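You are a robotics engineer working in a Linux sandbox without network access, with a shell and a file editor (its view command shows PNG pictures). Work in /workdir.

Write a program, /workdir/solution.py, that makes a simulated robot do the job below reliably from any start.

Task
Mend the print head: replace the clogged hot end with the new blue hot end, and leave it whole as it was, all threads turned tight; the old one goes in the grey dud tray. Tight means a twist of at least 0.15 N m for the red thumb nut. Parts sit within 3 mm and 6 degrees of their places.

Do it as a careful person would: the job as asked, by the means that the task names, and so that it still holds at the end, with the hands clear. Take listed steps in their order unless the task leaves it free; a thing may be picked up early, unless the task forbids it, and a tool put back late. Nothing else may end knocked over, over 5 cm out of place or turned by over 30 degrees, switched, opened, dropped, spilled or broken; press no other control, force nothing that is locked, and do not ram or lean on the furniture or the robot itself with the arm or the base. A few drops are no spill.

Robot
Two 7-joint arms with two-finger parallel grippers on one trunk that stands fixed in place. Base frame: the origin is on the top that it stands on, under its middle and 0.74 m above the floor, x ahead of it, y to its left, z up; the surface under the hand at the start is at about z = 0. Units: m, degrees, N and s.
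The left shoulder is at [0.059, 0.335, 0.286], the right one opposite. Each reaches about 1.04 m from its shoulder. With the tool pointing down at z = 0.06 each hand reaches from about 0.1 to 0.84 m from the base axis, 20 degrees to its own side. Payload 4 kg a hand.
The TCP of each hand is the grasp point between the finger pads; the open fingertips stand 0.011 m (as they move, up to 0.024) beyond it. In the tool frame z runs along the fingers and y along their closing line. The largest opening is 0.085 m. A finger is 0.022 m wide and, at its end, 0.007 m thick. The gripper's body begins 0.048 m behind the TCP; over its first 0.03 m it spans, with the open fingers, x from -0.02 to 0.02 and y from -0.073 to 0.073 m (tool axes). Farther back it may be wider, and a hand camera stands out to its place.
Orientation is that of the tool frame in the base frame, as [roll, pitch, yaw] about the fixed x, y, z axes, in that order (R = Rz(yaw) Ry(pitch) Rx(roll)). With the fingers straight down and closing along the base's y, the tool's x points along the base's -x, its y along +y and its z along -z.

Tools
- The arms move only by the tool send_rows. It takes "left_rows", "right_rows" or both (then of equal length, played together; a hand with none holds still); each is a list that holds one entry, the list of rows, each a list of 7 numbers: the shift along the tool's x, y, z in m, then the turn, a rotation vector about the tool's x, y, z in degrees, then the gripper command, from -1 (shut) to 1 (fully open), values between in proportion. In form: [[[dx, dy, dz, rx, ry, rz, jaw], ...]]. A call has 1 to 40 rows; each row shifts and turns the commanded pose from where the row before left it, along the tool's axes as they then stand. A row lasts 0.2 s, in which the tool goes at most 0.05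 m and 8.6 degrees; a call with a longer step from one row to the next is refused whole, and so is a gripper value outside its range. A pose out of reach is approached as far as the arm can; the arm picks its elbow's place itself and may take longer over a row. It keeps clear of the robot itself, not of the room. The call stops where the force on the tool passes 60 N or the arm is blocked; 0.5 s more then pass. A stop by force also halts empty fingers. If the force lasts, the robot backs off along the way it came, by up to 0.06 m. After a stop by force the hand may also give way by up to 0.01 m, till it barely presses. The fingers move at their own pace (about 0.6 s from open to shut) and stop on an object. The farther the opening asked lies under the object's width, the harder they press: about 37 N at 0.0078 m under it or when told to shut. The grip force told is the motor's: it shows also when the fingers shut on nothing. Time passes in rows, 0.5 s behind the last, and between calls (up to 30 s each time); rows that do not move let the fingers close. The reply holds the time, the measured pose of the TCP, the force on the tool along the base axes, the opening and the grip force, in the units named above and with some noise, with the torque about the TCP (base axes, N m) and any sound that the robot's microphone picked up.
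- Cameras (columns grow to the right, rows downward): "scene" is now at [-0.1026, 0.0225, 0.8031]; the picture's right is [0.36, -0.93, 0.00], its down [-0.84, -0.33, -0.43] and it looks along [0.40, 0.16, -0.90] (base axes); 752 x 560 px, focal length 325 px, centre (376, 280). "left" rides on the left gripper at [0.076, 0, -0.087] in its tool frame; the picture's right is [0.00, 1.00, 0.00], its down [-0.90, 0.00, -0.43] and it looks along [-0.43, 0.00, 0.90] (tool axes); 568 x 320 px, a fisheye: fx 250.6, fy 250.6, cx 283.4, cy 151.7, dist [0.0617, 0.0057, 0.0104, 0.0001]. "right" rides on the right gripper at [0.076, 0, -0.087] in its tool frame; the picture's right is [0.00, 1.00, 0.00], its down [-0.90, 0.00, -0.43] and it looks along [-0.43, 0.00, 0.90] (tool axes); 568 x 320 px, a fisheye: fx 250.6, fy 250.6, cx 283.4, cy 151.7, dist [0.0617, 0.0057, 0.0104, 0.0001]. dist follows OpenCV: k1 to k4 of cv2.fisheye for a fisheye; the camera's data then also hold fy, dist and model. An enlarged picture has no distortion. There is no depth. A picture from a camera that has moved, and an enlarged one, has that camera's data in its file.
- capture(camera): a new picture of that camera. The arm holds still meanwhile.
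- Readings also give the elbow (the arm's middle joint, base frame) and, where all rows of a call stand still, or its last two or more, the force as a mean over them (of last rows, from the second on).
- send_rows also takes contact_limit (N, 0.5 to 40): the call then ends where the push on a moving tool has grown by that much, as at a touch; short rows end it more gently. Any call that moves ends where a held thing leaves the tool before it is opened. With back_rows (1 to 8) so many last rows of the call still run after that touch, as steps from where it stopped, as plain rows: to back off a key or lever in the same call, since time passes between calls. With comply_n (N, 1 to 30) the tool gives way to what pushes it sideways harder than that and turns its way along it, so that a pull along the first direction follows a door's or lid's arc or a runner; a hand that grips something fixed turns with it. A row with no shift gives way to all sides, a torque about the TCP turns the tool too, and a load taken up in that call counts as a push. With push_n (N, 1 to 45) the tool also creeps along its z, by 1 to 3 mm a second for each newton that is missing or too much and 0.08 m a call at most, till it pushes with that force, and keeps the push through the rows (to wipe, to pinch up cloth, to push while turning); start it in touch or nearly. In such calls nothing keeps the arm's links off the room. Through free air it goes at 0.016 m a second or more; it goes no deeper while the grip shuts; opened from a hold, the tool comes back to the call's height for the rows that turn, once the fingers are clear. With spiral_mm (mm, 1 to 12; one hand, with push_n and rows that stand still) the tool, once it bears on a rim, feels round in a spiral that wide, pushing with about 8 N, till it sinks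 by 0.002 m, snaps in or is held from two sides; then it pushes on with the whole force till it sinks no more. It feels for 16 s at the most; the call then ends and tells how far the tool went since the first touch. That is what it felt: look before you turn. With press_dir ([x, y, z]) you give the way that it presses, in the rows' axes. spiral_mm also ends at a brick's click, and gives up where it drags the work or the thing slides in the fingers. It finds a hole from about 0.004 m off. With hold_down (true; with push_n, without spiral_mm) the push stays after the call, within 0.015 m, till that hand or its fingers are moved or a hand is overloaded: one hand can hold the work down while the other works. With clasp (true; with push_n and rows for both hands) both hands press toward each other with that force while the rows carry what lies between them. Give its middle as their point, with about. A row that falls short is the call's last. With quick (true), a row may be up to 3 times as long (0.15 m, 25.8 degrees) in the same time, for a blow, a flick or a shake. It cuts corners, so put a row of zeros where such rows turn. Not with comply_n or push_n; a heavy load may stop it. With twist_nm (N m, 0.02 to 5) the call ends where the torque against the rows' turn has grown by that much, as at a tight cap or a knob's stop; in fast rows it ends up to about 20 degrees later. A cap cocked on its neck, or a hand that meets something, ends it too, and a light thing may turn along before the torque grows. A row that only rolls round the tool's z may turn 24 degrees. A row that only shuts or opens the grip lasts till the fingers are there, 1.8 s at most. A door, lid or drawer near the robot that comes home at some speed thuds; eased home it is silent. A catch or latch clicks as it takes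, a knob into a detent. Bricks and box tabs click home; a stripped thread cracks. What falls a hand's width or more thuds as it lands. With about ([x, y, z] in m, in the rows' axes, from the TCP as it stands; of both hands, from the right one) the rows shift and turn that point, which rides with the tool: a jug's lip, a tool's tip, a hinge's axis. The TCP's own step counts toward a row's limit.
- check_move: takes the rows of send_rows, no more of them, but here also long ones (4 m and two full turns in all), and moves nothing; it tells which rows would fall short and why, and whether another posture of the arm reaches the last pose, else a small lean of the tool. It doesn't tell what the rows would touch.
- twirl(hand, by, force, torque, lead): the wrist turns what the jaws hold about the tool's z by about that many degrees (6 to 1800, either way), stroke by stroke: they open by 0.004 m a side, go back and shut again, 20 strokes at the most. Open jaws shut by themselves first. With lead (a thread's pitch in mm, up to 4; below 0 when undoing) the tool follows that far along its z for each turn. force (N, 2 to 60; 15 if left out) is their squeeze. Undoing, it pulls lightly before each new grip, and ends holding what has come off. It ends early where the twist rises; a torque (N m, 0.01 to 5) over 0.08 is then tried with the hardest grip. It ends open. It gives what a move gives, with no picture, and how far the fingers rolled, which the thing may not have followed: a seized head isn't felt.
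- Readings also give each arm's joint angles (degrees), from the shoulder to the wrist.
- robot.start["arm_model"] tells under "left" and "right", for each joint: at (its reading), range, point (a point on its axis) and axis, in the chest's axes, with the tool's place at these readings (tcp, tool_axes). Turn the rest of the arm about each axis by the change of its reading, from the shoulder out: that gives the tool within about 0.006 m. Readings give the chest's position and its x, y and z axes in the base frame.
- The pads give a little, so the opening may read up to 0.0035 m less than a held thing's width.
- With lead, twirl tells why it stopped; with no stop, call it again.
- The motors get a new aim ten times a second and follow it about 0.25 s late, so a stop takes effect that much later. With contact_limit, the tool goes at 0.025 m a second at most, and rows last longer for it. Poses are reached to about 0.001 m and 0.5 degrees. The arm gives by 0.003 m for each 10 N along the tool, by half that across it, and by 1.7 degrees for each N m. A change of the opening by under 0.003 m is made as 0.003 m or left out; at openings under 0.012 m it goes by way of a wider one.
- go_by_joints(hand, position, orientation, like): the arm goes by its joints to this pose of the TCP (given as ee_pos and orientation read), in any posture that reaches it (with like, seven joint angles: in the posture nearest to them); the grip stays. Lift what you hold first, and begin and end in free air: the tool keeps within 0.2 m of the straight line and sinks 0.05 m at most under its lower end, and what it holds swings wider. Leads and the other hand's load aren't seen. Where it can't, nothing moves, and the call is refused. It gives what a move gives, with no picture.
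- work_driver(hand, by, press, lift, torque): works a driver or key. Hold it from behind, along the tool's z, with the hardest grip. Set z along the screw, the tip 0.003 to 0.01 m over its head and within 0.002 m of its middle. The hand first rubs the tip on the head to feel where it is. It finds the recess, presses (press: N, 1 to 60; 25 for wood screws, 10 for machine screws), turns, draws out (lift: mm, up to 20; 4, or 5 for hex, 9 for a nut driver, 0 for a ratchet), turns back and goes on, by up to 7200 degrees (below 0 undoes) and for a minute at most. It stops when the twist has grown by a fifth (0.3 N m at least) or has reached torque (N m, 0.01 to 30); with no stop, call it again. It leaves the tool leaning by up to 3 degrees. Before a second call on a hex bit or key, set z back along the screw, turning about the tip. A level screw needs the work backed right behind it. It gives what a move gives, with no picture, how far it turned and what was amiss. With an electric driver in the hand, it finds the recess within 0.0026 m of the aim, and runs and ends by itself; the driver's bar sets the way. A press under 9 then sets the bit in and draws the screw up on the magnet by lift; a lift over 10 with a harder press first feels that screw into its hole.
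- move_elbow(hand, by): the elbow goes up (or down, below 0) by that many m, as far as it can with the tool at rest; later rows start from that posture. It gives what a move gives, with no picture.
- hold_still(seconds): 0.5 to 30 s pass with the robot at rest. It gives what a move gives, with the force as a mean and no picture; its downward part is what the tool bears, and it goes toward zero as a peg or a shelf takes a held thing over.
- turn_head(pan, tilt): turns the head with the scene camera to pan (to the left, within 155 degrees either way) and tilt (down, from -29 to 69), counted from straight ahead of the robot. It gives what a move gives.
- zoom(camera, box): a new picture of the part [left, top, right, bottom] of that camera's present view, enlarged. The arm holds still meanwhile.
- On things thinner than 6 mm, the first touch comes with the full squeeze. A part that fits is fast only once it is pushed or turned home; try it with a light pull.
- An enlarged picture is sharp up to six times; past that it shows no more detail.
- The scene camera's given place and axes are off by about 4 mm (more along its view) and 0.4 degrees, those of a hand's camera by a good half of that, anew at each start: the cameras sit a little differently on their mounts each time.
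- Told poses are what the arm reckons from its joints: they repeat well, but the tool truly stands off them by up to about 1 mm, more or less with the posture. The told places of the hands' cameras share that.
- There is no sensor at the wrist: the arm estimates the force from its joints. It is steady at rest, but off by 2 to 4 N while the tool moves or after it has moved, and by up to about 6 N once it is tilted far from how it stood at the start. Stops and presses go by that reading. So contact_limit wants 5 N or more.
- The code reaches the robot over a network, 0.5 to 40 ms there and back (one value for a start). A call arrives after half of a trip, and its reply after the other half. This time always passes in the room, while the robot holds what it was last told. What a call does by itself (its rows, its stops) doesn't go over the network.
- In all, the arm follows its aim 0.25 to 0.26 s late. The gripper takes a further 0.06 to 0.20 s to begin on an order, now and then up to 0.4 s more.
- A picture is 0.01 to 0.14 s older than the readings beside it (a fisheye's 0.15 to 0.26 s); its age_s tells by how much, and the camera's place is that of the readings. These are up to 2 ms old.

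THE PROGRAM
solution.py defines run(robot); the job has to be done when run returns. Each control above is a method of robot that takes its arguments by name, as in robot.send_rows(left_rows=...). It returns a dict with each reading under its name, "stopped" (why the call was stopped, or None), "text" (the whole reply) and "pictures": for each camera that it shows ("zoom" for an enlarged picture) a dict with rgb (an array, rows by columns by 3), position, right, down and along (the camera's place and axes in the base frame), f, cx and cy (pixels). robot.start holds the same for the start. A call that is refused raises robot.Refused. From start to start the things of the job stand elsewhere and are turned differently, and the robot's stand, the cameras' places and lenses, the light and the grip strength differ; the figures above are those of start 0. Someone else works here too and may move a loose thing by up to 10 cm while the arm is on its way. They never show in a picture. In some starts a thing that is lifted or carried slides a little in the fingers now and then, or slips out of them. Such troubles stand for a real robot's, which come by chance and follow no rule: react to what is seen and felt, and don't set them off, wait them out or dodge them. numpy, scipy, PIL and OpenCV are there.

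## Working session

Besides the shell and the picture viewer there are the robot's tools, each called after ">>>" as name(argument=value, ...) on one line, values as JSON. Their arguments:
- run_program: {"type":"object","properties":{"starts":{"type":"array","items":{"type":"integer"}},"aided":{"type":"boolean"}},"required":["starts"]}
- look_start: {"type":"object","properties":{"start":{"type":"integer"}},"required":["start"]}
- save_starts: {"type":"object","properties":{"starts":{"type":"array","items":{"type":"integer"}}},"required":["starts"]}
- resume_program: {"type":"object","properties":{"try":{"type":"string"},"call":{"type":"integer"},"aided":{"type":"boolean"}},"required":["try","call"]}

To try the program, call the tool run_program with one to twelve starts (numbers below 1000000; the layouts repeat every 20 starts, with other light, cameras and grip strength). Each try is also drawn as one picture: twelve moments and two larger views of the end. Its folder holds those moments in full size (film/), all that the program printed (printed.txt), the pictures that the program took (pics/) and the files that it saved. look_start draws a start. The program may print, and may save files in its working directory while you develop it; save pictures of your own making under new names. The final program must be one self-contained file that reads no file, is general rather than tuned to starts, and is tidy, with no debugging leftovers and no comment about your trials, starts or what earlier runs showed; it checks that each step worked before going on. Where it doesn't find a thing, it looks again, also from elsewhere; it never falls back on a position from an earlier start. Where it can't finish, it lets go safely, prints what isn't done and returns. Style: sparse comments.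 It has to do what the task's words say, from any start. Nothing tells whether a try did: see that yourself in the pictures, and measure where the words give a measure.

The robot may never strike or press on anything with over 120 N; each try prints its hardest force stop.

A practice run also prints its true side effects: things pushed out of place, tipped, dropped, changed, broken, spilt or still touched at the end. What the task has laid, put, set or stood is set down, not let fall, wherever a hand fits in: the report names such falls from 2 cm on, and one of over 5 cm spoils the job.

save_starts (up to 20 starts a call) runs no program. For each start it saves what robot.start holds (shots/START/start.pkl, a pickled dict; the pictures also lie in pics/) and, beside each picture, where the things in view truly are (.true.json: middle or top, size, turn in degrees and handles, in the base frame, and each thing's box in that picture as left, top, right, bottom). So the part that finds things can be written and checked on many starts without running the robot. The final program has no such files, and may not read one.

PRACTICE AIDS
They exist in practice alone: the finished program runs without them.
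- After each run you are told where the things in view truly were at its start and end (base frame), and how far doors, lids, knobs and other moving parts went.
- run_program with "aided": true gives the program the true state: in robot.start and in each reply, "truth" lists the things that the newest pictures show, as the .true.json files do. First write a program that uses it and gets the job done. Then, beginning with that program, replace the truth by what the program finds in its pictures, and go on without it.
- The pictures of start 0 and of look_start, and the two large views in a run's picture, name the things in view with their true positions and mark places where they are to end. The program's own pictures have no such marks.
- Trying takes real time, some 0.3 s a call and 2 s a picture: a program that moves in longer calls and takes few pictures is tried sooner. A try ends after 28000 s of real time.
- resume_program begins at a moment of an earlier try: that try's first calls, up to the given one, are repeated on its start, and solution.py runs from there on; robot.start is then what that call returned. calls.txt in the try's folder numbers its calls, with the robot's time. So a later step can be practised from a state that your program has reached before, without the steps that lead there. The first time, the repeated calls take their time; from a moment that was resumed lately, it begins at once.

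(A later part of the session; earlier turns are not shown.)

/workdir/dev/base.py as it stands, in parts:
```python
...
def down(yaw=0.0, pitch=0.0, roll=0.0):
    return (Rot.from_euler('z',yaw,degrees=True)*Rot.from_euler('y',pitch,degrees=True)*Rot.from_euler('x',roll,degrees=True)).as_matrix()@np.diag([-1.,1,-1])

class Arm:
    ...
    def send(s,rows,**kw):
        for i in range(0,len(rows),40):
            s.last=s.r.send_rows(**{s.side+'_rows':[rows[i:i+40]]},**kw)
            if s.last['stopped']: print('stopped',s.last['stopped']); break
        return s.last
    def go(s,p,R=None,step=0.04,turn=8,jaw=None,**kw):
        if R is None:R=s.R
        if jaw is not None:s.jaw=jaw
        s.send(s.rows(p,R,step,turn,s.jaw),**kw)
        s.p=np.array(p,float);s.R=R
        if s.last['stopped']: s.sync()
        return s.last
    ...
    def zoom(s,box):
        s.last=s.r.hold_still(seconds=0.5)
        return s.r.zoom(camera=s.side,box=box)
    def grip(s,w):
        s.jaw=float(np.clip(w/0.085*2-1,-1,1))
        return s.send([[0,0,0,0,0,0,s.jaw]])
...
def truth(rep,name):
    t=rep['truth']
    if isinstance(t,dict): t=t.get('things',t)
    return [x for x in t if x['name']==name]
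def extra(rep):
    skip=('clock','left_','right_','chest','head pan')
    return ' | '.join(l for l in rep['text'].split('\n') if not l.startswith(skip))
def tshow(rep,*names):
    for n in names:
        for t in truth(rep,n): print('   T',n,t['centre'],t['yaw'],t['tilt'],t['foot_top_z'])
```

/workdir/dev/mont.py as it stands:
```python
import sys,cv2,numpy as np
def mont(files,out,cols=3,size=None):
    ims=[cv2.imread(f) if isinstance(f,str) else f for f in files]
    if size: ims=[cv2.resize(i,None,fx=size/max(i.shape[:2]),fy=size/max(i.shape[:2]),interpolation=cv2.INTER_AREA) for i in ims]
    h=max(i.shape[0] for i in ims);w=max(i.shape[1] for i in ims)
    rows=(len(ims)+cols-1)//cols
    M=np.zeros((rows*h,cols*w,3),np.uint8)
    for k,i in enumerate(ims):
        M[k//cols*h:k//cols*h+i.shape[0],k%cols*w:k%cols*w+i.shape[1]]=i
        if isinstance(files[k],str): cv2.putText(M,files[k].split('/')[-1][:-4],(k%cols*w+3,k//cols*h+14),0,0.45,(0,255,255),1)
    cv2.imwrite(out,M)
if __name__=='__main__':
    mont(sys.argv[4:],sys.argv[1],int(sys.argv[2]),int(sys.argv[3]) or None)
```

```bash
cd /workdir; head -c 3500 runs/009_start0/printed.txt
```

```text
fwd real 7 t 617.3 p [0.3302, -0.0097, 0.0904] yaw -53.5 F [0.0, -1.2, -2.3] Tz -0.02 w 0.0232 g 36.4 j 72.1 -78.0 right joints allow a turn about the tool's z of: [130.0, -340.0]
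back real 16 t 623.5 p [0.33, -0.0106, 0.09] yaw -125.6 F [1.9, -1.4, -0.1] Tz 0.15 w 0.0232 g 17.7 j 7.4 127.8 right joints allow a turn about the tool's z of: [360.0, -50.0]
fwd real 33 t 628.3 p [0.3304, -0.0103, 0.0896] yaw -53.6 F [-0.5, -2.6, -0.8] Tz 0.04 w 0.0219 g 17.1 j 91.8 -52.4 right joints allow a turn about the tool's z of: [140.0, -340.0]
back real 41 t 634.2 p [0.3304, -0.0103, 0.0908] yaw -125.4 F [-0.5, -1.2, 0.3] Tz 0.01 w 0.024 g 17.9 j 8.5 131.3 right joints allow a turn about the tool's z of: [360.0, -50.0]
stopped stopped in row 6 (right hand): the torque grew by the amount asked; the commanded pose is now the measured one
fwd real 49 t 636.9 p [0.3305, -0.0105, 0.0892] yaw 119.2 F [1.0, -2.0, -0.1] Tz 0.27 w 0.0219 g 17.6 j 48.8 69.4 right joints allow a turn about the tool's z of: [310.0, -170.0] | stopped in row 6 (right hand): the torque g
back real 56 t 642.2 p [0.3291, -0.0103, 0.0889] yaw -64.4 F [2.1, -0.7, -1.0] Tz 0.06 w 0.0343 g 0.0 j 13.4 174.8 right hand out of reach, approached as far as the arm can: row 10 (row 10: joint 6, 7 at its end (1 is at the 
fwd real 69 t 646.3 p [0.3288, -0.0098, 0.0887] yaw 7.4 F [1.5, -2.2, -1.4] Tz 0.01 w 0.0219 g 17.6 j 87.8 2.2 right joints allow a turn about the tool's z of: [200.0, -280.0]
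back real 76 t 652.8 p [0.3297, -0.0106, 0.0881] yaw -64.4 F [0.8, -0.5, 0.6] Tz -0.02 w 0.024 g 17.2 j 12.5 175.4 right joints allow a turn about the tool's z of: [360.0, 0.0]
stopped stopped in row 2 (right hand): the torque grew by the amount asked; the commanded pose is now the measured one
fwd real 81 t 654.4 p [0.3296, -0.0104, 0.0877] yaw -97.4 F [1.3, -1.0, 0.4] Tz 0.1 w 0.0235 g 18.4 j 7.9 145.3 right joints allow a turn about the tool's z of: [360.0, -30.0] | stopped in row 2 (right hand): the torque gr
back real 85 t 657.0 p [0.3291, -0.01, 0.0871] yaw -64.2 F [-0.2, -1.0, 0.3] Tz -0.01 w 0.0335 g 0.1 j 13.3 175.3 right hand out of reach, approached as far as the arm can: row 4 (row 4: joint 6, 7 at its end (1 is at the sh
stopped stopped in row 4 (right hand): the torque grew by the amount asked; the commanded pose is now the measured one
fwd real 95 t 660.0 p [0.3303, -0.0099, 0.0867] yaw -143.6 F [0.5, -0.2, 0.3] Tz 0.13 w 0.0219 g 16.9 j 6.7 106.9 right joints allow a turn about the tool's z of: [360.0, -70.0] | stopped in row 4 (right hand): the torque gr
back real 100 t 663.8 p [0.3304, -0.0101, 0.0862] yaw -64.8 F [1.0, -1.8, 0.9] Tz 0.09 w 0.0343 g 0.0 j 11.3 175.5 right hand out of reach, approached as far as the arm can: row 6 (row 6: joint 7 at its end (1 is at the shoul
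fwd real 112 t 667.8 p [0.3299, -0.0098, 0.0856] yaw 7.2 F [-0.6, -3.0, -0.5] Tz -0.13 w 0.0224 g 18.1 j 90.2 6.9 right joints allow a turn about the tool's z of: [200.0, -280.0]
   T red thumb nut [0.251, -0.13, 0.019] -102.0 0 [0.01, 0.027]
   T red thumb nut [0.331, -0.01, 0.068] -59.0 0 [0.06, 0.077]
pic real 116 t 668.8 p [0.3305, -0.0098, 0.0856] yaw 7.1 F [-0.6, -2.6, -0.6] Tz -0.01 w 0.0224 g 17.4 j 89.9 7.0 
back real 124 t 674.5 p [0.3304, -0.0101, 0.0858] yaw -65.1 F [1.3, -1.6, -1.3] Tz 0.18 w 0.0235 g 37.3 j 11.2 175.2 right joints allow a turn about the tool's z of: [360.0, 0.0]
step real 128 t 676.4 p [0.3302, -0.0102, 0.0858] yaw -88.9 F [1.3, -1.9, -1.5] Tz 0.11 w 0.0235 g 37.0 j 7.9 153.5 right jo
```

```bash
cd /workdir; tail -1 runs/009_start0/calls.txt; cat > dev/e9.py <<'E'
import time
def run(robot):
    R=Arm(robot,'right');t0=time.time()
    J=lambda w:w/0.085*2-1
    def show(tag):
        l=R.last
        e=' '.join(x for x in extra(l).split('|') if 'allow' not in x)
        print(f"{tag} r{time.time()-t0:.0f} t {l['clock']} z {l['right_ee_pos'][2]} yaw {l['right_orientation'][2]} F {l['right_wrist_force']} Tz {l['right_torque'][2]} w {l['right_gripper_width']} j {l['right_joint angles'][0]} {l['right_joint angles'][6]} {e[:150]}")
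    def roll(n,jaw,d=24,dz=0): return [[0,0,dz,0,0,d,jaw]]*n
    def still(jaw,dz=0): return [[0,0,dz,0,0,0,jaw]]
    shut=J(0.020);op=J(0.034)
    R.send(still(op)+still(op,-0.003)+roll(22,op,-13)+still(op)+still(shut));show('back')
    try:
        R.send(roll(20,shut,14,0.00003));show('fwd lead')
    except robot.Refused as e:
        print(e);R.send(roll(20,shut,14));show('fwd')
    R.send(still(op)+roll(19,op,-15)+still(op)+still(shut));show('back')
    R.send(roll(14,shut,16));show('fwd')
    R.send(still(op)+roll(13,op,-16)+still(op)+still(-1));show('back')
    r=robot.capture(camera='right'); tshow(r,'red thumb nut')
    for i in range(26):
        R.send(roll(2,-1,5));show('step')
        if i%4==3: tshow(robot.capture(camera='right'),'red thumb nut')
E
cat dev/base.py dev/e9.py > solution.py
```

```text
219 702.9 s zoom
```

>>> resume_program(try="009_start0", call=219, aided=true)

```text
start 0: the program ran to its end; ended at 757 s after 38 calls; force stops 0; side effects: ph nut1 is still touched; picture: runs/010_start0/film.png
truly, at the start (base frame, m): new blue hot end middle [0.458, -0.082, 0.021], turned 158.0 degrees; orange fan shroud middle [0.319, 0.03, 0.054], turned -90.0 degrees; red thumb nut middle [0.33, 0.07, 0.065], turned -90.0 degrees; red thumb nut middle [0.33, -0.01, 0.065], turned -90.0 degrees; clogged hot end middle [0.326, 0.03, 0.041], turned -90.0 degrees; dud tray top [0.385, 0.205, 0.014], turned -90.0 degrees; print head carriage middle [0.346, 0.03, 0.044], turned -90.0 degrees; print head leaflet middle [0.611, 0.032, 0.133], turned -89.0 degrees; grey dud tray middle [0.385, 0.205, 0.023], turned -90.0 degrees; print head board middle [0.35, 0.03, 0.015], turned -90.0 degrees
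truly, at the end (base frame, m): new blue hot end middle [0.326, 0.03, 0.041], turned -91.0 degrees; orange fan shroud middle [0.319, 0.031, 0.054], turned -91.0 degrees; red thumb nut middle [0.251, -0.13, 0.019], turned -102.0 degrees; red thumb nut middle [0.33, -0.01, 0.065], turned 23.0 degrees; clogged hot end middle [0.386, 0.205, 0.025], turned -90.0 degrees; dud tray top [0.385, 0.205, 0.014], turned -90.0 degrees; print head carriage middle [0.346, 0.03, 0.044], turned -91.0 degrees; print head board middle [0.35, 0.03, 0.015], turned -90.0 degrees; grey dud tray middle [0.385, 0.205, 0.023], turned -90.0 degrees; print head leaflet middle [0.611, 0.032, 0.133], turned -89.0 degrees

step r115 t 737.3 z 0.09 yaw -175.9 F [3.5, -2.4, 2.7] Tz -0.17 w 0.024 j 14.3 90.9 
step r119 t 738.2 z 0.09 yaw 174.0 F [3.6, -2.4, 2.8] Tz 0.18 w 0.024 j 15.5 82.6 
step r122 t 739.1 z 0.09 yaw 164.2 F [1.4, -3.4, 4.3] Tz 0.03 w 0.024 j 16.8 74.6 
step r126 t 740.0 z 0.09 yaw 154.3 F [1.1, -2.6, 2.9] Tz 0.09 w 0.024 j 18.2 66.5 
   T red thumb nut [0.251, -0.13, 0.019] -102.0 0 [0.01, 0.027]
   T red thumb nut [0.33, -0.01, 0.066] 103.0 0 [0.057, 0.074]
step r132 t 740.9 z 0.0899 yaw 144.0 F [0.5, -2.9, 2.4] Tz -0.02 w 0.024 j 19.4 58.7 
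step r136 t 741.8 z 0.0899 yaw 134.3 F [1.1, -2.8, 3.8] Tz 0.09 w 0.024 j 21.0 50.8 
step r139 t 742.7 z 0.0899 yaw 124.4 F [1.0, -2.4, 2.2] Tz -0.03 w 0.024 j 22.7 42.8 
step r143 t 743.8 z 0.0901 yaw 114.2 F [1.3, -2.9, 3.1] Tz 0.07 w 0.024 j 23.5 33.7 
   T red thumb nut [0.251, -0.13, 0.019] -102.0 0 [0.01, 0.027]
   T red thumb nut [0.33, -0.01, 0.065] 63.0 0 [0.057, 0.074]
step r148 t 744.8 z 0.09 yaw 104.4 F [1.3, -1.4, 4.4] Tz 0.26 w 0.024 j 25.0 26.1 
step r150 t 745.6 z 0.0897 yaw 94.5 F [0.3, -1.5, 4.5] Tz 0.07 w 0.024 j 26.9 18.3 
step r153 t 746.7 z 0.0893 yaw 84.4 F [-0.5, -1.7, 2.3] Tz 0.15 w 0.0235 j 28.5 10.8 
step r156 t 747.6 z 0.0893 yaw 74.4 F [0.9, -0.2, -0.7] Tz 0.27 w 0.0219 j 30.3 3.0 
   T red thumb nut [0.251, -0.13, 0.019] -102.0 0 [0.01, 0.027]
   T red thumb nut [0.33, -0.01, 0.065] 52.0 0 [0.057, 0.074]
step r161 t 748.5 z 0.0892 yaw 64.6 F [1.0, 0.0, 0.3] Tz 0.37 w 0.0224 j 32.1 -4.6 
step r164 t 749.4 z 0.0892 yaw 54.9 F [0.3, 3.0, 1.0] Tz 0.19 w 0.0224 j 33.7 -11.9 
step r166 t 750.3 z 0.0892 yaw 45.1 F [-0.7, 0.2, 0.0] Tz 0.52 w 0.0227 j 35.7 -19.6 
step r168 t 751.2 z 0.0892 yaw 34.6 F [-0.9, 2.4, 0.2] Tz 0.4 w 0.0235 j 38.1 -28.1 
   T red thumb nut [0.251, -0.13, 0.019] -102.0 0 [0.01, 0.027]
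   T red thumb nut [0.33, -0.01, 0.065] 25.0 0 [0.057, 0.074]
step r172 t 752.1 z 0.089 yaw 24.6 F [0.2, 3.5, -0.9] Tz 0.3 w 0.024 j 40.1 -35.7 
step r175 t 753.0 z 0.089 yaw 14.3 F [0.4, 1.0, 0.0] Tz 0.01 w 0.0235 j 41.8 -43.4 
step r177 t 754.0 z 0.0887 yaw 4.3 F [0.2, -0.3, -1.1] Tz -0.03 w 0.0224 j 44.0 -51.3 
step r179 t 754.9 z 0.0887 yaw -5.0 F [0.3, -1.7, -0.8] Tz 0.44 w 0.0227 j 45.9 -58.4 
   T red thumb nut [0.251, -0.13, 0.019] -102.0 0 [0.01, 0.027]
   T red thumb nut [0.33, -0.01, 0.065] 24.0 0 [0.057, 0.074]
step r182 t 755.8 z 0.0886 yaw -15.4 F [-1.4, -2.0, 0.4] Tz 0.25 w 0.024 j 48.0 -66.4 
step r184 t 756.7 z 0.0885 yaw -25.8 F [0.4, -0.2, 0.2] Tz 0.07 w 0.024 j 50.1 -74.5
```

```bash
cd /workdir; grep -v '0.251' runs/010_start0/printed.txt | head -22
```

```text
back r17 t 710.6 z 0.0903 yaw -114.8 F [-1.4, -1.1, 2.3] Tz -0.01 w 0.0235 j 8.1 127.9 
fwd lead r42 t 715.9 z 0.0886 yaw -34.6 F [1.9, 0.3, 0.1] Tz 0.09 w 0.0219 j 50.9 -82.2 
back r58 t 722.9 z 0.0903 yaw -109.7 F [0.3, -0.6, 1.1] Tz -0.05 w 0.0235 j 6.4 140.6 
fwd r79 t 727.1 z 0.0887 yaw 26.0 F [1.4, -1.2, -0.7] Tz 0.02 w 0.0219 j 68.4 -1.5 
back r93 t 732.7 z 0.0902 yaw -125.7 F [1.4, -1.2, 1.5] Tz 0.06 w 0.024 j 9.8 133.5 
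   T red thumb nut [0.33, -0.011, 0.066] -176.0 0 [0.057, 0.074]
step r99 t 733.6 z 0.0901 yaw -135.9 F [0.9, -0.6, 3.2] Tz -0.12 w 0.024 j 10.5 124.7 
step r102 t 734.5 z 0.0901 yaw -146.0 F [2.6, -2.5, 4.2] Tz 0.11 w 0.024 j 11.4 115.9 
step r106 t 735.4 z 0.0901 yaw -155.7 F [3.1, -0.7, 3.6] Tz -0.06 w 0.024 j 12.2 107.7 
step r110 t 736.4 z 0.0901 yaw -165.9 F [4.0, -2.0, 3.1] Tz 0.06 w 0.024 j 13.1 99.4 
   T red thumb nut [0.33, -0.011, 0.066] 143.0 0 [0.057, 0.074]
step r115 t 737.3 z 0.09 yaw -175.9 F [3.5, -2.4, 2.7] Tz -0.17 w 0.024 j 14.3 90.9 
step r119 t 738.2 z 0.09 yaw 174.0 F [3.6, -2.4, 2.8] Tz 0.18 w 0.024 j 15.5 82.6 
step r122 t 739.1 z 0.09 yaw 164.2 F [1.4, -3.4, 4.3] Tz 0.03 w 0.024 j 16.8 74.6 
step r126 t 740.0 z 0.09 yaw 154.3 F [1.1, -2.6, 2.9] Tz 0.09 w 0.024 j 18.2 66.5 
   T red thumb nut [0.33, -0.01, 0.066] 103.0 0 [0.057, 0.074]
step r132 t 740.9 z 0.0899 yaw 144.0 F [0.5, -2.9, 2.4] Tz -0.02 w 0.024 j 19.4 58.7 
step r136 t 741.8 z 0.0899 yaw 134.3 F [1.1, -2.8, 3.8] Tz 0.09 w 0.024 j 21.0 50.8 
step r139 t 742.7 z 0.0899 yaw 124.4 F [1.0, -2.4, 2.2] Tz -0.03 w 0.024 j 22.7 42.8 
step r143 t 743.8 z 0.0901 yaw 114.2 F [1.3, -2.9, 3.1] Tz 0.07 w 0.024 j 23.5 33.7 
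   T red thumb nut [0.33, -0.01, 0.065] 63.0 0 [0.057, 0.074]
step r148 t 744.8 z 0.09 yaw 104.4 F [1.3, -1.4, 4.4] Tz 0.26 w 0.024 j 25.0 26.1 
```

```bash
cd /workdir; python3 dev/mont.py /tmp/m.png 5 400 $(for s in $(seq 0 19); do echo shots/$s/pics/000_scene.png; done); python3 dev/mont.py /tmp/m2.png 3 0 shots/{3,7,17,15,16,8}/pics/000_right.png
```

```text
(no output)
```

View /tmp/m.png

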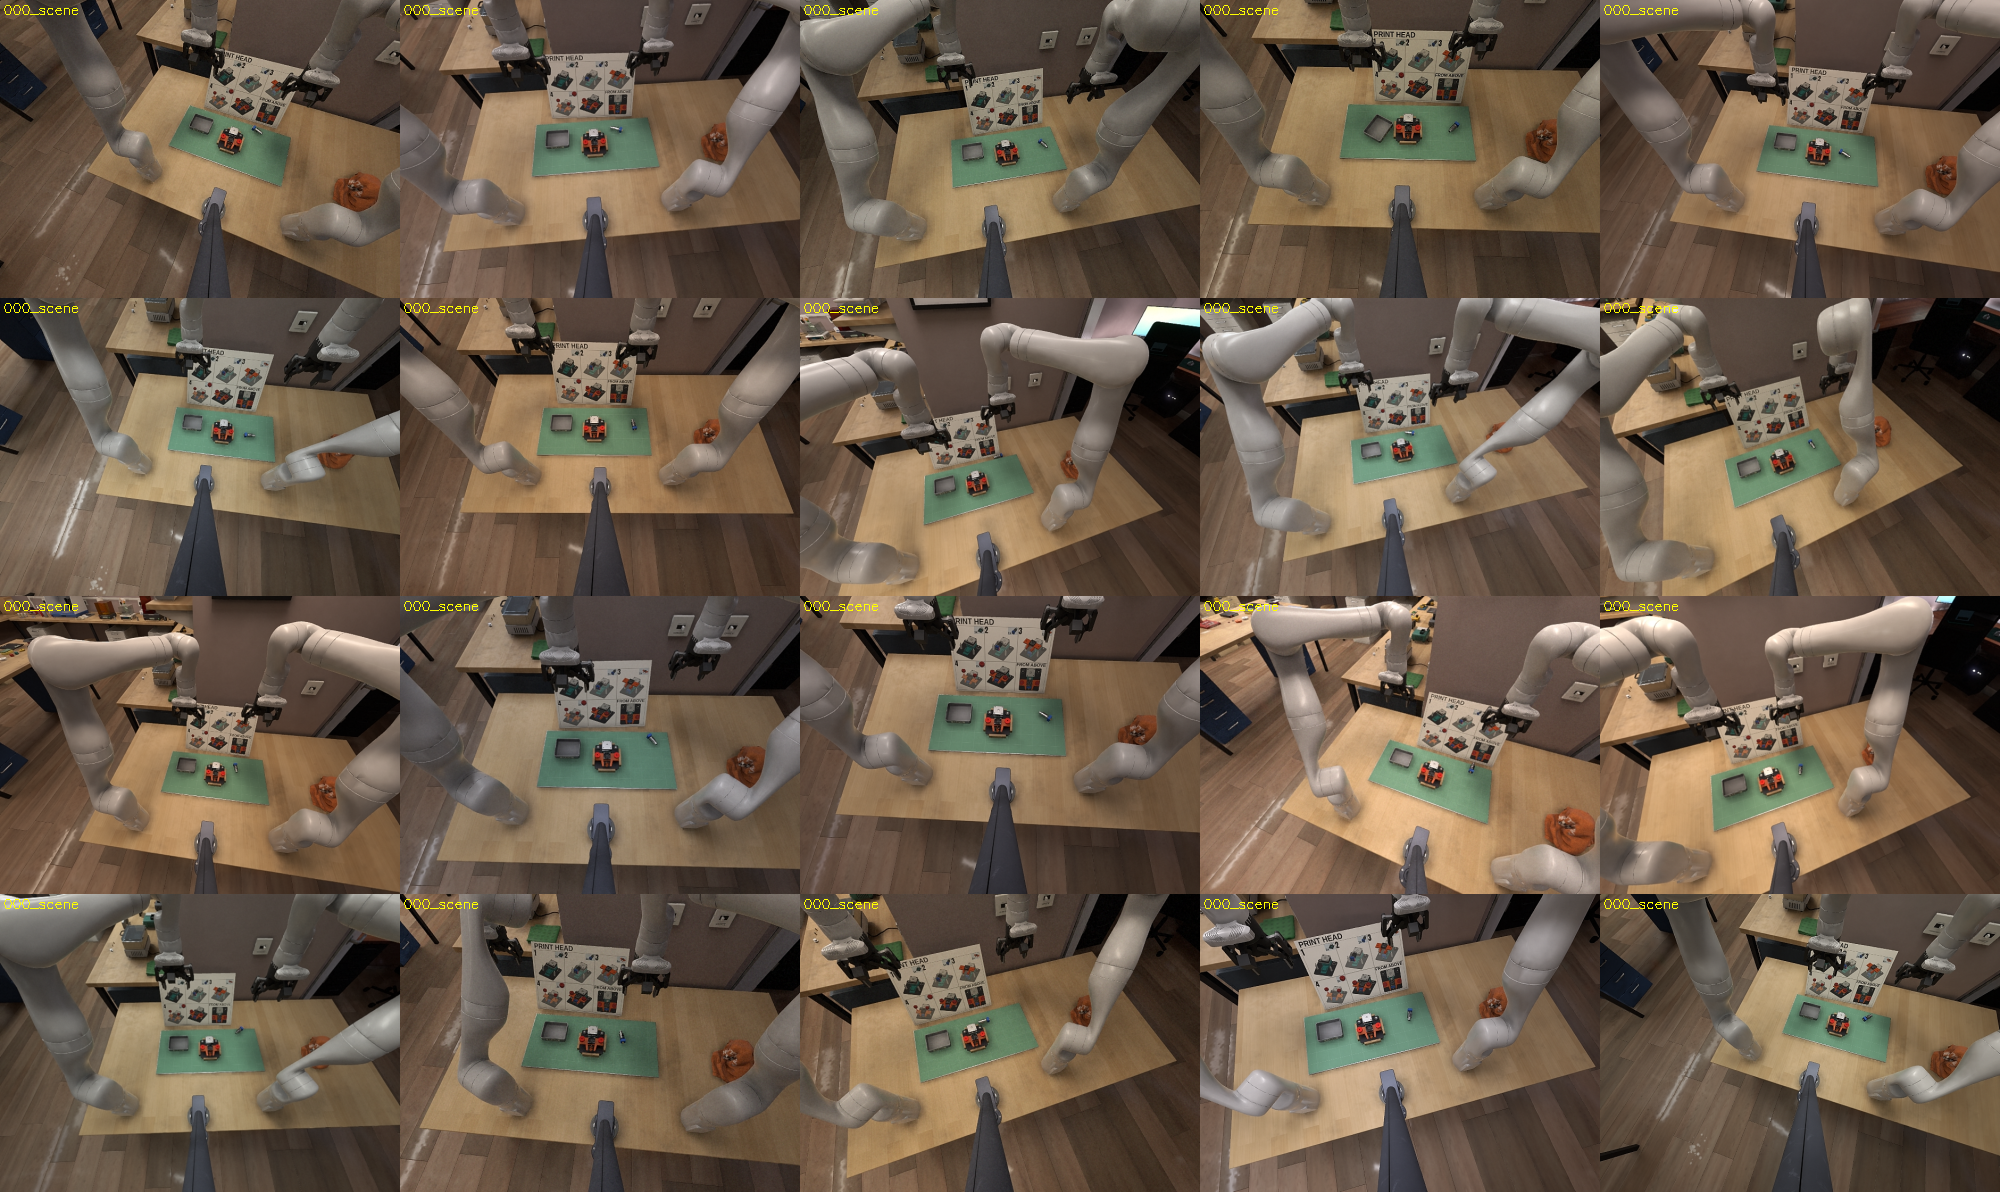

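View /tmp/m2.png

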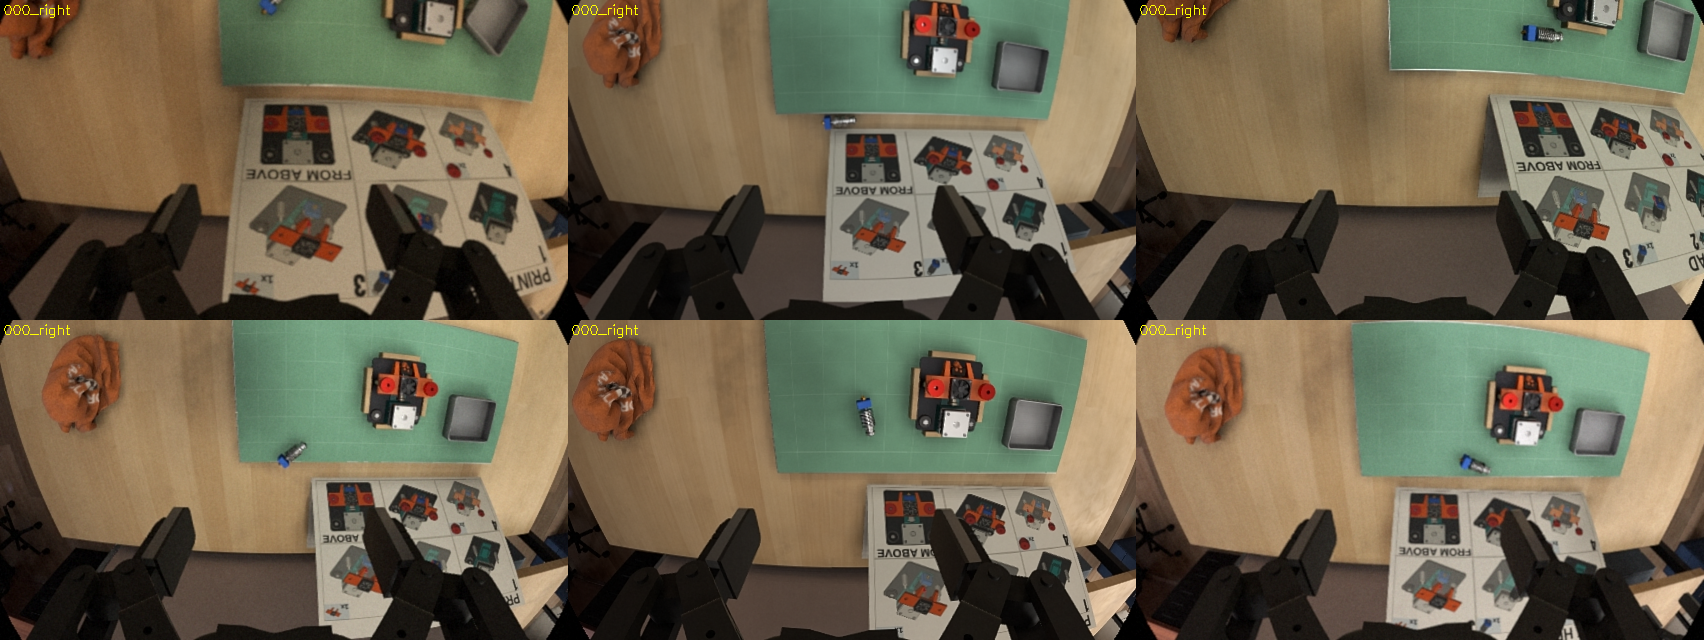

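```bash
cd /workdir; cat > dev/e10.py <<'E'
import time
def run(robot):
    t0=time.time()
    L=Arm(robot,'left');R=Arm(robot,'right')
    pics=[]
    def keep(tag,r):
        p=dict(list(r['pictures'].values())[0]);p.update(tag=tag,truth=r['truth'],ee=r['right_ee_pos'],ori=r['right_orientation'],w=r['right_gripper_width']);pics.append(p);return r
    def he(tag):
        t=truth(R.last,'new blue hot end');l=R.last
        if t:
            t=t[0];print(tag,'t',l['clock'],t['centre'],t['yaw'],t['tilt'],'rel',(np.array(t['centre'])-l['right_ee_pos']).round(4),'w',l['right_gripper_width'],l['right_grip_force'],' '.join(x for x in extra(l).split('|') if 'allow' not in x)[:150])
            return t
    H=np.mean([t['centre'] for t in truth(robot.start,'red thumb nut')],0)[:2]
    t=he('start')
    L.go([0.36,0.50,0.36],down())
    R.go([H[0]+0.12,H[1]-0.02,0.36],down())
    keep('over',R.zoom([90,0,480,200]));he('over')
    for g in (-180,-90,0):
        d=np.array([np.cos(np.radians(g)),np.sin(np.radians(g))])
        if g==-180:R.go([*H,0.25],down(-90))
        R.go([*(H+0.045*d),0.145],down(g))
        keep('cal',R.zoom([178,0,388,210]))
    t=he('cal')
    if t['centre'][2]>0.015:
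      for k in range(3):
        g=(t['yaw']+90+250)%360-250
        if g>70:g-=180
        if t['centre'][0]>H[0]+0.1 and np.cos(np.radians(g))<-0.3: g=g+180 if g<-110 else g-180
        h=np.radians(t['yaw']+90);c=np.array(t['centre'][:2])-0.008*np.array([np.cos(h),np.sin(h)])
        R.go([*c,0.13],down((g+Rot.from_matrix(R.R@down().T).as_rotvec(degrees=True)[2])/2));R.go([*c,0.10],down(g),jaw=0.0)
        keep('hover',R.zoom([190,40,380,230]));t2=he('hover')
        if np.linalg.norm(np.subtract(t2['centre'],t['centre']))>0.002: t=t2;continue
        R.go([*c,0.043],step=0.015);t2=he('down')
        if np.linalg.norm(np.subtract(t2['centre'],t['centre']))>0.002: t=t2;R.go([*c,0.13]);continue
        R.grip(0);he('grip')
        R.go([*c,0.075],step=0.015);he('lift')
        keep('held',R.zoom([200,100,370,270]))
        for p in ([H[0]-0.05,H[1]-0.2,0.075],[H[0]+0.05,H[1]-0.15,0.075],[H[0]-0.05,H[1]-0.2,0.075]):
            R.go([*c,0.12] if p[0]==-1 else p,step=0.02);he('carry')
        keep('held',R.zoom([200,100,370,270]));he('end')
        break
    else:
        c=np.array(t['centre'][:2]);h=t['yaw']
        R.go([c[0]-0.03,c[1],0.13],down(0))
        keep('hover',R.zoom([190,40,380,230]));t=he('hover')
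        R.go([0.35,H[1]-0.1,0.25],down(0),jaw=-0.2)
        L.go([0.35,H[1]+0.2,0.33],down(-90,-60))
        robot.hold_still(seconds=0.5)
        keep('left',robot.zoom(camera='left',box=[150,0,420,270]))
        R.go([0.35,H[1]-0.1,0.25],down(-90))
        robot.hold_still(seconds=0.5)
        keep('left',robot.zoom(camera='left',box=[150,0,420,270]))
    pickle.dump(pics,open('data.pkl','wb'))
    print('real',time.time()-t0)
E
cat dev/base.py dev/e10.py > solution.py
```

```text
(no output)
```

>>> run_program(starts=[7,3,5,11,16,8], aided=true)

```text
start 7: the program crashed; ended at 7 s after 4 calls; force stops 0; side effects: none; picture: runs/011_start7/film.png
truly, at the start (base frame, m): new blue hot end middle [0.504, -0.19, 0.011], turned -72.0 degrees; orange fan shroud middle [0.319, -0.02, 0.054], turned -90.0 degrees; red thumb nut middle [0.33, 0.02, 0.065], turned -90.0 degrees; red thumb nut middle [0.33, -0.06, 0.065], turned -90.0 degrees; clogged hot end middle [0.326, -0.02, 0.041], turned -90.0 degrees; dud tray top [0.385, 0.155, 0.014], turned -90.0 degrees; grey dud tray middle [0.385, 0.155, 0.023], turned -90.0 degrees; print head carriage middle [0.346, -0.02, 0.044], turned -90.0 degrees; print head board middle [0.35, -0.02, 0.015], turned -90.0 degrees; print head leaflet middle [0.617, 0.004, 0.133], turned -90.0 degrees
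truly, at the end (base frame, m): new blue hot end middle [0.504, -0.19, 0.011], turned -72.0 degrees; orange fan shroud middle [0.319, -0.02, 0.054], turned -90.0 degrees; red thumb nut middle [0.33, 0.02, 0.065], turned -90.0 degrees; red thumb nut middle [0.33, -0.06, 0.065], turned -90.0 degrees; clogged hot end middle [0.326, -0.02, 0.041], turned -90.0 degrees; dud tray top [0.385, 0.155, 0.014], turned -90.0 degrees; print head leaflet middle [0.617, 0.004, 0.133], turned -90.0 degrees; print head carriage middle [0.346, -0.02, 0.044], turned -90.0 degrees; print head board middle [0.35, -0.02, 0.015], turned -90.0 degrees; grey dud tray middle [0.385, 0.155, 0.023], turned -90.0 degrees
start t 0.0 [0.504, -0.19, 0.011] -72.0 90 rel [ 0.0762 -0.0211 -0.3577] w 0.0853 0.2 
Traceback (most recent call last):
  File "solution.py", line 77, in run
    keep('over',R.zoom([90,0,480,200]));he('over')
    ~~~~^^^^^^^^^^^^^^^^^^^^^^^^^^^^^^^
  File "solution.py", line 67, in keep
    p=dict(list(r['pictures'].values())[0]);p.update(tag=tag,truth=r['truth'],ee=r['right_ee_pos'],ori=r['right_orientation'],w=r['right_gripper_width']);pics.append(p);return r
                                                                                 ~^^^^^^^^^^^^^^^^
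KeyError: 'right_ee_pos'

start 3: the program crashed; ended at 7 s after 4 calls; force stops 0; side effects: none; picture: runs/011_start3/film.png
truly, at the start (base frame, m): new blue hot end middle [0.365, -0.226, 0.021], turned 47.0 degrees; orange fan shroud middle [0.319, -0.02, 0.054], turned -90.0 degrees; red thumb nut middle [0.33, 0.02, 0.065], turned -90.0 degrees; red thumb nut middle [0.33, -0.06, 0.065], turned -90.0 degrees; clogged hot end middle [0.326, -0.02, 0.041], turned -90.0 degrees; dud tray top [0.35, 0.111, 0.014], turned -30.0 degrees; print head leaflet middle [0.609, -0.068, 0.133], turned -91.0 degrees; grey dud tray middle [0.35, 0.111, 0.023], turned -30.0 degrees; print head carriage middle [0.346, -0.02, 0.044], turned -90.0 degrees; print head board middle [0.35, -0.02, 0.015], turned -90.0 degrees
truly, at the end (base frame, m): new blue hot end middle [0.365, -0.226, 0.021], turned 47.0 degrees; orange fan shroud middle [0.319, -0.02, 0.054], turned -90.0 degrees; red thumb nut middle [0.33, 0.02, 0.065], turned -90.0 degrees; red thumb nut middle [0.33, -0.06, 0.065], turned -90.0 degrees; clogged hot end middle [0.326, -0.02, 0.041], turned -90.0 degrees; dud tray top [0.35, 0.111, 0.014], turned -30.0 degrees; print head leaflet middle [0.609, -0.068, 0.133], turned -91.0 degrees; print head carriage middle [0.346, -0.02, 0.044], turned -90.0 degrees; print head board middle [0.35, -0.02, 0.015], turned -90.0 degrees; grey dud tray middle [0.35, 0.111, 0.023], turned -30.0 degrees
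start t 0.0 [0.365, -0.226, 0.021] 47.0 0 rel [-0.1323 -0.0059 -0.2638] w 0.0853 0.0 
Traceback (most recent call last):
  File "solution.py", line 77, in run
    keep('over',R.zoom([90,0,480,200]));he('over')
    ~~~~^^^^^^^^^^^^^^^^^^^^^^^^^^^^^^^
  File "solution.py", line 67, in keep
    p=dict(list(r['pictures'].values())[0]);p.update(tag=tag,truth=r['truth'],ee=r['right_ee_pos'],ori=r['right_orientation'],w=r['right_gripper_width']);pics.append(p);return r
                                                                                 ~^^^^^^^^^^^^^^^^
KeyError: 'right_ee_pos'

start 5: the program crashed; ended at 7 s after 4 calls; force stops 0; side effects: none; picture: runs/011_start5/film.png
truly, at the start (base frame, m): new blue hot end middle [0.295, -0.218, 0.021], turned -179.0 degrees; orange fan shroud middle [0.269, -0.07, 0.054], turned -90.0 degrees; red thumb nut middle [0.28, -0.03, 0.065], turned -90.0 degrees; red thumb nut middle [0.28, -0.11, 0.065], turned -90.0 degrees; clogged hot end middle [0.276, -0.07, 0.041], turned -90.0 degrees; dud tray top [0.335, 0.105, 0.014], turned -90.0 degrees; print head leaflet middle [0.568, -0.051, 0.133], turned -92.0 degrees; grey dud tray middle [0.335, 0.105, 0.023], turned -90.0 degrees; print head carriage middle [0.296, -0.07, 0.044], turned -90.0 degrees; print head board middle [0.3, -0.07, 0.015], turned -90.0 degrees
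truly, at the end (base frame, m): new blue hot end middle [0.295, -0.218, 0.021], turned -179.0 degrees; orange fan shroud middle [0.269, -0.07, 0.054], turned -90.0 degrees; red thumb nut middle [0.28, -0.03, 0.065], turned -90.0 degrees; red thumb nut middle [0.28, -0.11, 0.065], turned -90.0 degrees; clogged hot end middle [0.276, -0.07, 0.041], turned -90.0 degrees; dud tray top [0.335, 0.105, 0.014], turned -90.0 degrees; print head leaflet middle [0.568, -0.051, 0.133], turned -92.0 degrees; print head carriage middle [0.296, -0.07, 0.044], turned -90.0 degrees; print head board middle [0.3, -0.07, 0.015], turned -90.0 degrees; grey dud tray middle [0.335, 0.105, 0.023], turned -90.0 degrees
start t 0.0 [0.295, -0.218, 0.021] -179.0 0 rel [-0.0566  0.0787 -0.3478] w 0.0851 0.2 
Traceback (most recent call last):
  File "solution.py", line 77, in run
    keep('over',R.zoom([90,0,480,200]));he('over')
    ~~~~^^^^^^^^^^^^^^^^^^^^^^^^^^^^^^^
  File "solution.py", line 67, in keep
    p=dict(list(r['pictures'].values())[0]);p.update(tag=tag,truth=r['truth'],ee=r['right_ee_pos'],ori=r['right_orientation'],w=r['right_gripper_width']);pics.append(p);return r
                                                                                 ~^^^^^^^^^^^^^^^^
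KeyError: 'right_ee_pos'

start 11: the program crashed; ended at 9 s after 4 calls; force stops 0; side effects: none; picture: runs/011_start11/film.png
truly, at the start (base frame, m): new blue hot end middle [0.391, -0.229, 0.021], turned 124.0 degrees; orange fan shroud middle [0.269, -0.02, 0.054], turned -90.0 degrees; red thumb nut middle [0.28, 0.02, 0.065], turned -90.0 degrees; red thumb nut middle [0.28, -0.06, 0.065], turned -90.0 degrees; clogged hot end middle [0.276, -0.02, 0.041], turned -90.0 degrees; dud tray top [0.335, 0.155, 0.014], turned -90.0 degrees; print head carriage middle [0.296, -0.02, 0.044], turned -90.0 degrees; grey dud tray middle [0.335, 0.155, 0.023], turned -90.0 degrees; print head leaflet middle [0.563, 0.007, 0.133], turned -88.0 degrees; print head board middle [0.3, -0.02, 0.015], turned -90.0 degrees
truly, at the end (base frame, m): new blue hot end middle [0.391, -0.229, 0.021], turned 124.0 degrees; orange fan shroud middle [0.269, -0.02, 0.054], turned -90.0 degrees; red thumb nut middle [0.28, 0.02, 0.065], turned -90.0 degrees; red thumb nut middle [0.28, -0.06, 0.065], turned -90.0 degrees; clogged hot end middle [0.276, -0.02, 0.041], turned -90.0 degrees; dud tray top [0.335, 0.155, 0.014], turned -90.0 degrees; print head leaflet middle [0.563, 0.007, 0.133], turned -88.0 degrees; print head carriage middle [0.296, -0.02, 0.044], turned -90.0 degrees; print head board middle [0.3, -0.02, 0.015], turned -90.0 degrees; grey dud tray middle [0.335, 0.155, 0.023], turned -90.0 degrees
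start t 0.0 [0.391, -0.229, 0.021] 124.0 0 rel [-0.0695  0.0596 -0.3038] w 0.0851 0.1 
Traceback (most recent call last):
  File "solution.py", line 77, in run
    keep('over',R.zoom([90,0,480,200]));he('over')
    ~~~~^^^^^^^^^^^^^^^^^^^^^^^^^^^^^^^
  File "solution.py", line 67, in keep
    p=dict(list(r['pictures'].values())[0]);p.update(tag=tag,truth=r['truth'],ee=r['right_ee_pos'],ori=r['right_orientation'],w=r['right_gripper_width']);pics.append(p);return r
                                                                                 ~^^^^^^^^^^^^^^^^
KeyError: 'right_ee_pos'

start 16: the program crashed; ended at 5 s after 4 calls; force stops 0; side effects: none; picture: runs/011_start16/film.png
truly, at the start (base frame, m): new blue hot end middle [0.383, -0.051, 0.021], turned -77.0 degrees; orange fan shroud middle [0.319, 0.08, 0.054], turned -90.0 degrees; red thumb nut middle [0.33, 0.12, 0.065], turned -90.0 degrees; red thumb nut middle [0.33, 0.04, 0.065], turned -90.0 degrees; clogged hot end middle [0.326, 0.08, 0.041], turned -90.0 degrees; dud tray top [0.385, 0.255, 0.014], turned -90.0 degrees; print head carriage middle [0.346, 0.08, 0.044], turned -90.0 degrees; print head leaflet middle [0.616, 0.161, 0.133], turned -92.0 degrees; grey dud tray middle [0.385, 0.255, 0.023], turned -90.0 degrees; print head board middle [0.35, 0.08, 0.015], turned -90.0 degrees; folded cleaning cloth middle [0.94, 0.41, 0.13], turned 180.0 degrees
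truly, at the end (base frame, m): new blue hot end middle [0.383, -0.051, 0.021], turned -77.0 degrees; orange fan shroud middle [0.319, 0.08, 0.054], turned -90.0 degrees; red thumb nut middle [0.33, 0.12, 0.065], turned -90.0 degrees; red thumb nut middle [0.33, 0.04, 0.065], turned -90.0 degrees; clogged hot end middle [0.326, 0.08, 0.041], turned -90.0 degrees; dud tray top [0.385, 0.255, 0.014], turned -90.0 degrees; print head carriage middle [0.346, 0.08, 0.044], turned -90.0 degrees; print head leaflet middle [0.616, 0.161, 0.133], turned -92.0 degrees; print head board middle [0.35, 0.08, 0.015], turned -90.0 degrees; grey dud tray middle [0.385, 0.255, 0.023], turned -90.0 degrees
start t 0.0 [0.383, -0.051, 0.021] -77.0 0 rel [ 0.0151  0.0277 -0.3054] w 0.0852 0.0 
Traceback (most recent call last):
  File "solution.py", line 77, in run
    keep('over',R.zoom([90,0,480,200]));he('over')
    ~~~~^^^^^^^^^^^^^^^^^^^^^^^^^^^^^^^
  File "solution.py", line 67, in keep
    p=dict(list(r['pictures'].values())[0]);p.update(tag=tag,truth=r['truth'],ee=r['right_ee_pos'],ori=r['right_orientation'],w=r['right_gripper_width']);pics.append(p);return r
                                                                                 ~^^^^^^^^^^^^^^^^
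KeyError: 'right_ee_pos'

start 8: the program crashed; ended at 8 s after 4 calls; force stops 0; side effects: none; picture: runs/011_start8/film.png
truly, at the start (base frame, m): new blue hot end middle [0.46, -0.193, 0.021], turned -22.0 degrees; orange fan shroud middle [0.319, -0.12, 0.054], turned -90.0 degrees; red thumb nut middle [0.33, -0.08, 0.065], turned -90.0 degrees; red thumb nut middle [0.33, -0.16, 0.065], turned -90.0 degrees; clogged hot end middle [0.326, -0.12, 0.041], turned -90.0 degrees; dud tray top [0.385, 0.055, 0.014], turned -90.0 degrees; print head leaflet middle [0.618, -0.137, 0.133], turned -92.0 degrees; grey dud tray middle [0.385, 0.055, 0.023], turned -90.0 degrees; print head carriage middle [0.346, -0.12, 0.044], turned -90.0 degrees; print head board middle [0.35, -0.12, 0.015], turned -90.0 degrees
truly, at the end (base frame, m): new blue hot end middle [0.46, -0.193, 0.021], turned -22.0 degrees; orange fan shroud middle [0.319, -0.12, 0.054], turned -90.0 degrees; red thumb nut middle [0.33, -0.08, 0.065], turned -90.0 degrees; red thumb nut middle [0.33, -0.16, 0.065], turned -90.0 degrees; clogged hot end middle [0.326, -0.12, 0.041], turned -90.0 degrees; dud tray top [0.385, 0.055, 0.014], turned -90.0 degrees; print head leaflet middle [0.618, -0.137, 0.133], turned -92.0 degrees; print head carriage middle [0.346, -0.12, 0.044], turned -90.0 degrees; print head board middle [0.35, -0.12, 0.015], turned -90.0 degrees; grey dud tray middle [0.385, 0.055, 0.023], turned -90.0 degrees
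start t 0.0 [0.46, -0.193, 0.021] -22.0 0 rel [ 0.1095  0.1043 -0.3312] w 0.0853 0.1 
Traceback (most recent call last):
  File "solution.py", line 77, in run
    keep('over',R.zoom([90,0,480,200]));he('over')
    ~~~~^^^^^^^^^^^^^^^^^^^^^^^^^^^^^^^
  File "solution.py", line 67, in keep
    p=dict(list(r['pictures'].values())[0]);p.update(tag=tag,truth=r['truth'],ee=r['right_ee_pos'],ori=r['right_orientation'],w=r['right_gripper_width']);pics.append(p);return r
                                                                                 ~^^^^^^^^^^^^^^^^
KeyError: 'right_ee_pos'
```

```bash
cd /workdir; ls runs runs/011*
```

```text
runs:
002_start0
003_start0
004_start0
005_start0
006_start0
007_start0
008_start0
009_start0
010_start0
011_start11
011_start16
011_start3
011_start5
011_start7
011_start8

runs/011_start11:
calls.txt
film
film.png
pics
printed.txt
solution.py

runs/011_start16:
calls.txt
film
film.png
pics
printed.txt
solution.py

runs/011_start3:
calls.txt
film
film.png
pics
printed.txt
solution.py

runs/011_start5:
calls.txt
film
film.png
pics
printed.txt
solution.py

runs/011_start7:
calls.txt
film
film.png
pics
printed.txt
solution.py

runs/011_start8:
calls.txt
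film
film.png
pics
printed.txt
solution.py
```

```bash
cd /workdir; sed -i "s/ee=r\['right_ee_pos'\],ori=r\['right_orientation'\],w=r\['right_gripper_width'\]/ee=R.last['right_ee_pos'],ori=R.last['right_orientation'],w=R.last['right_gripper_width']/; s/print('real',time.time()-t0)/print('real',time.time()-t0,time.strftime('%X'))/" dev/e10.py; cat dev/base.py dev/e10.py > solution.py
```

```text
(no output)
```

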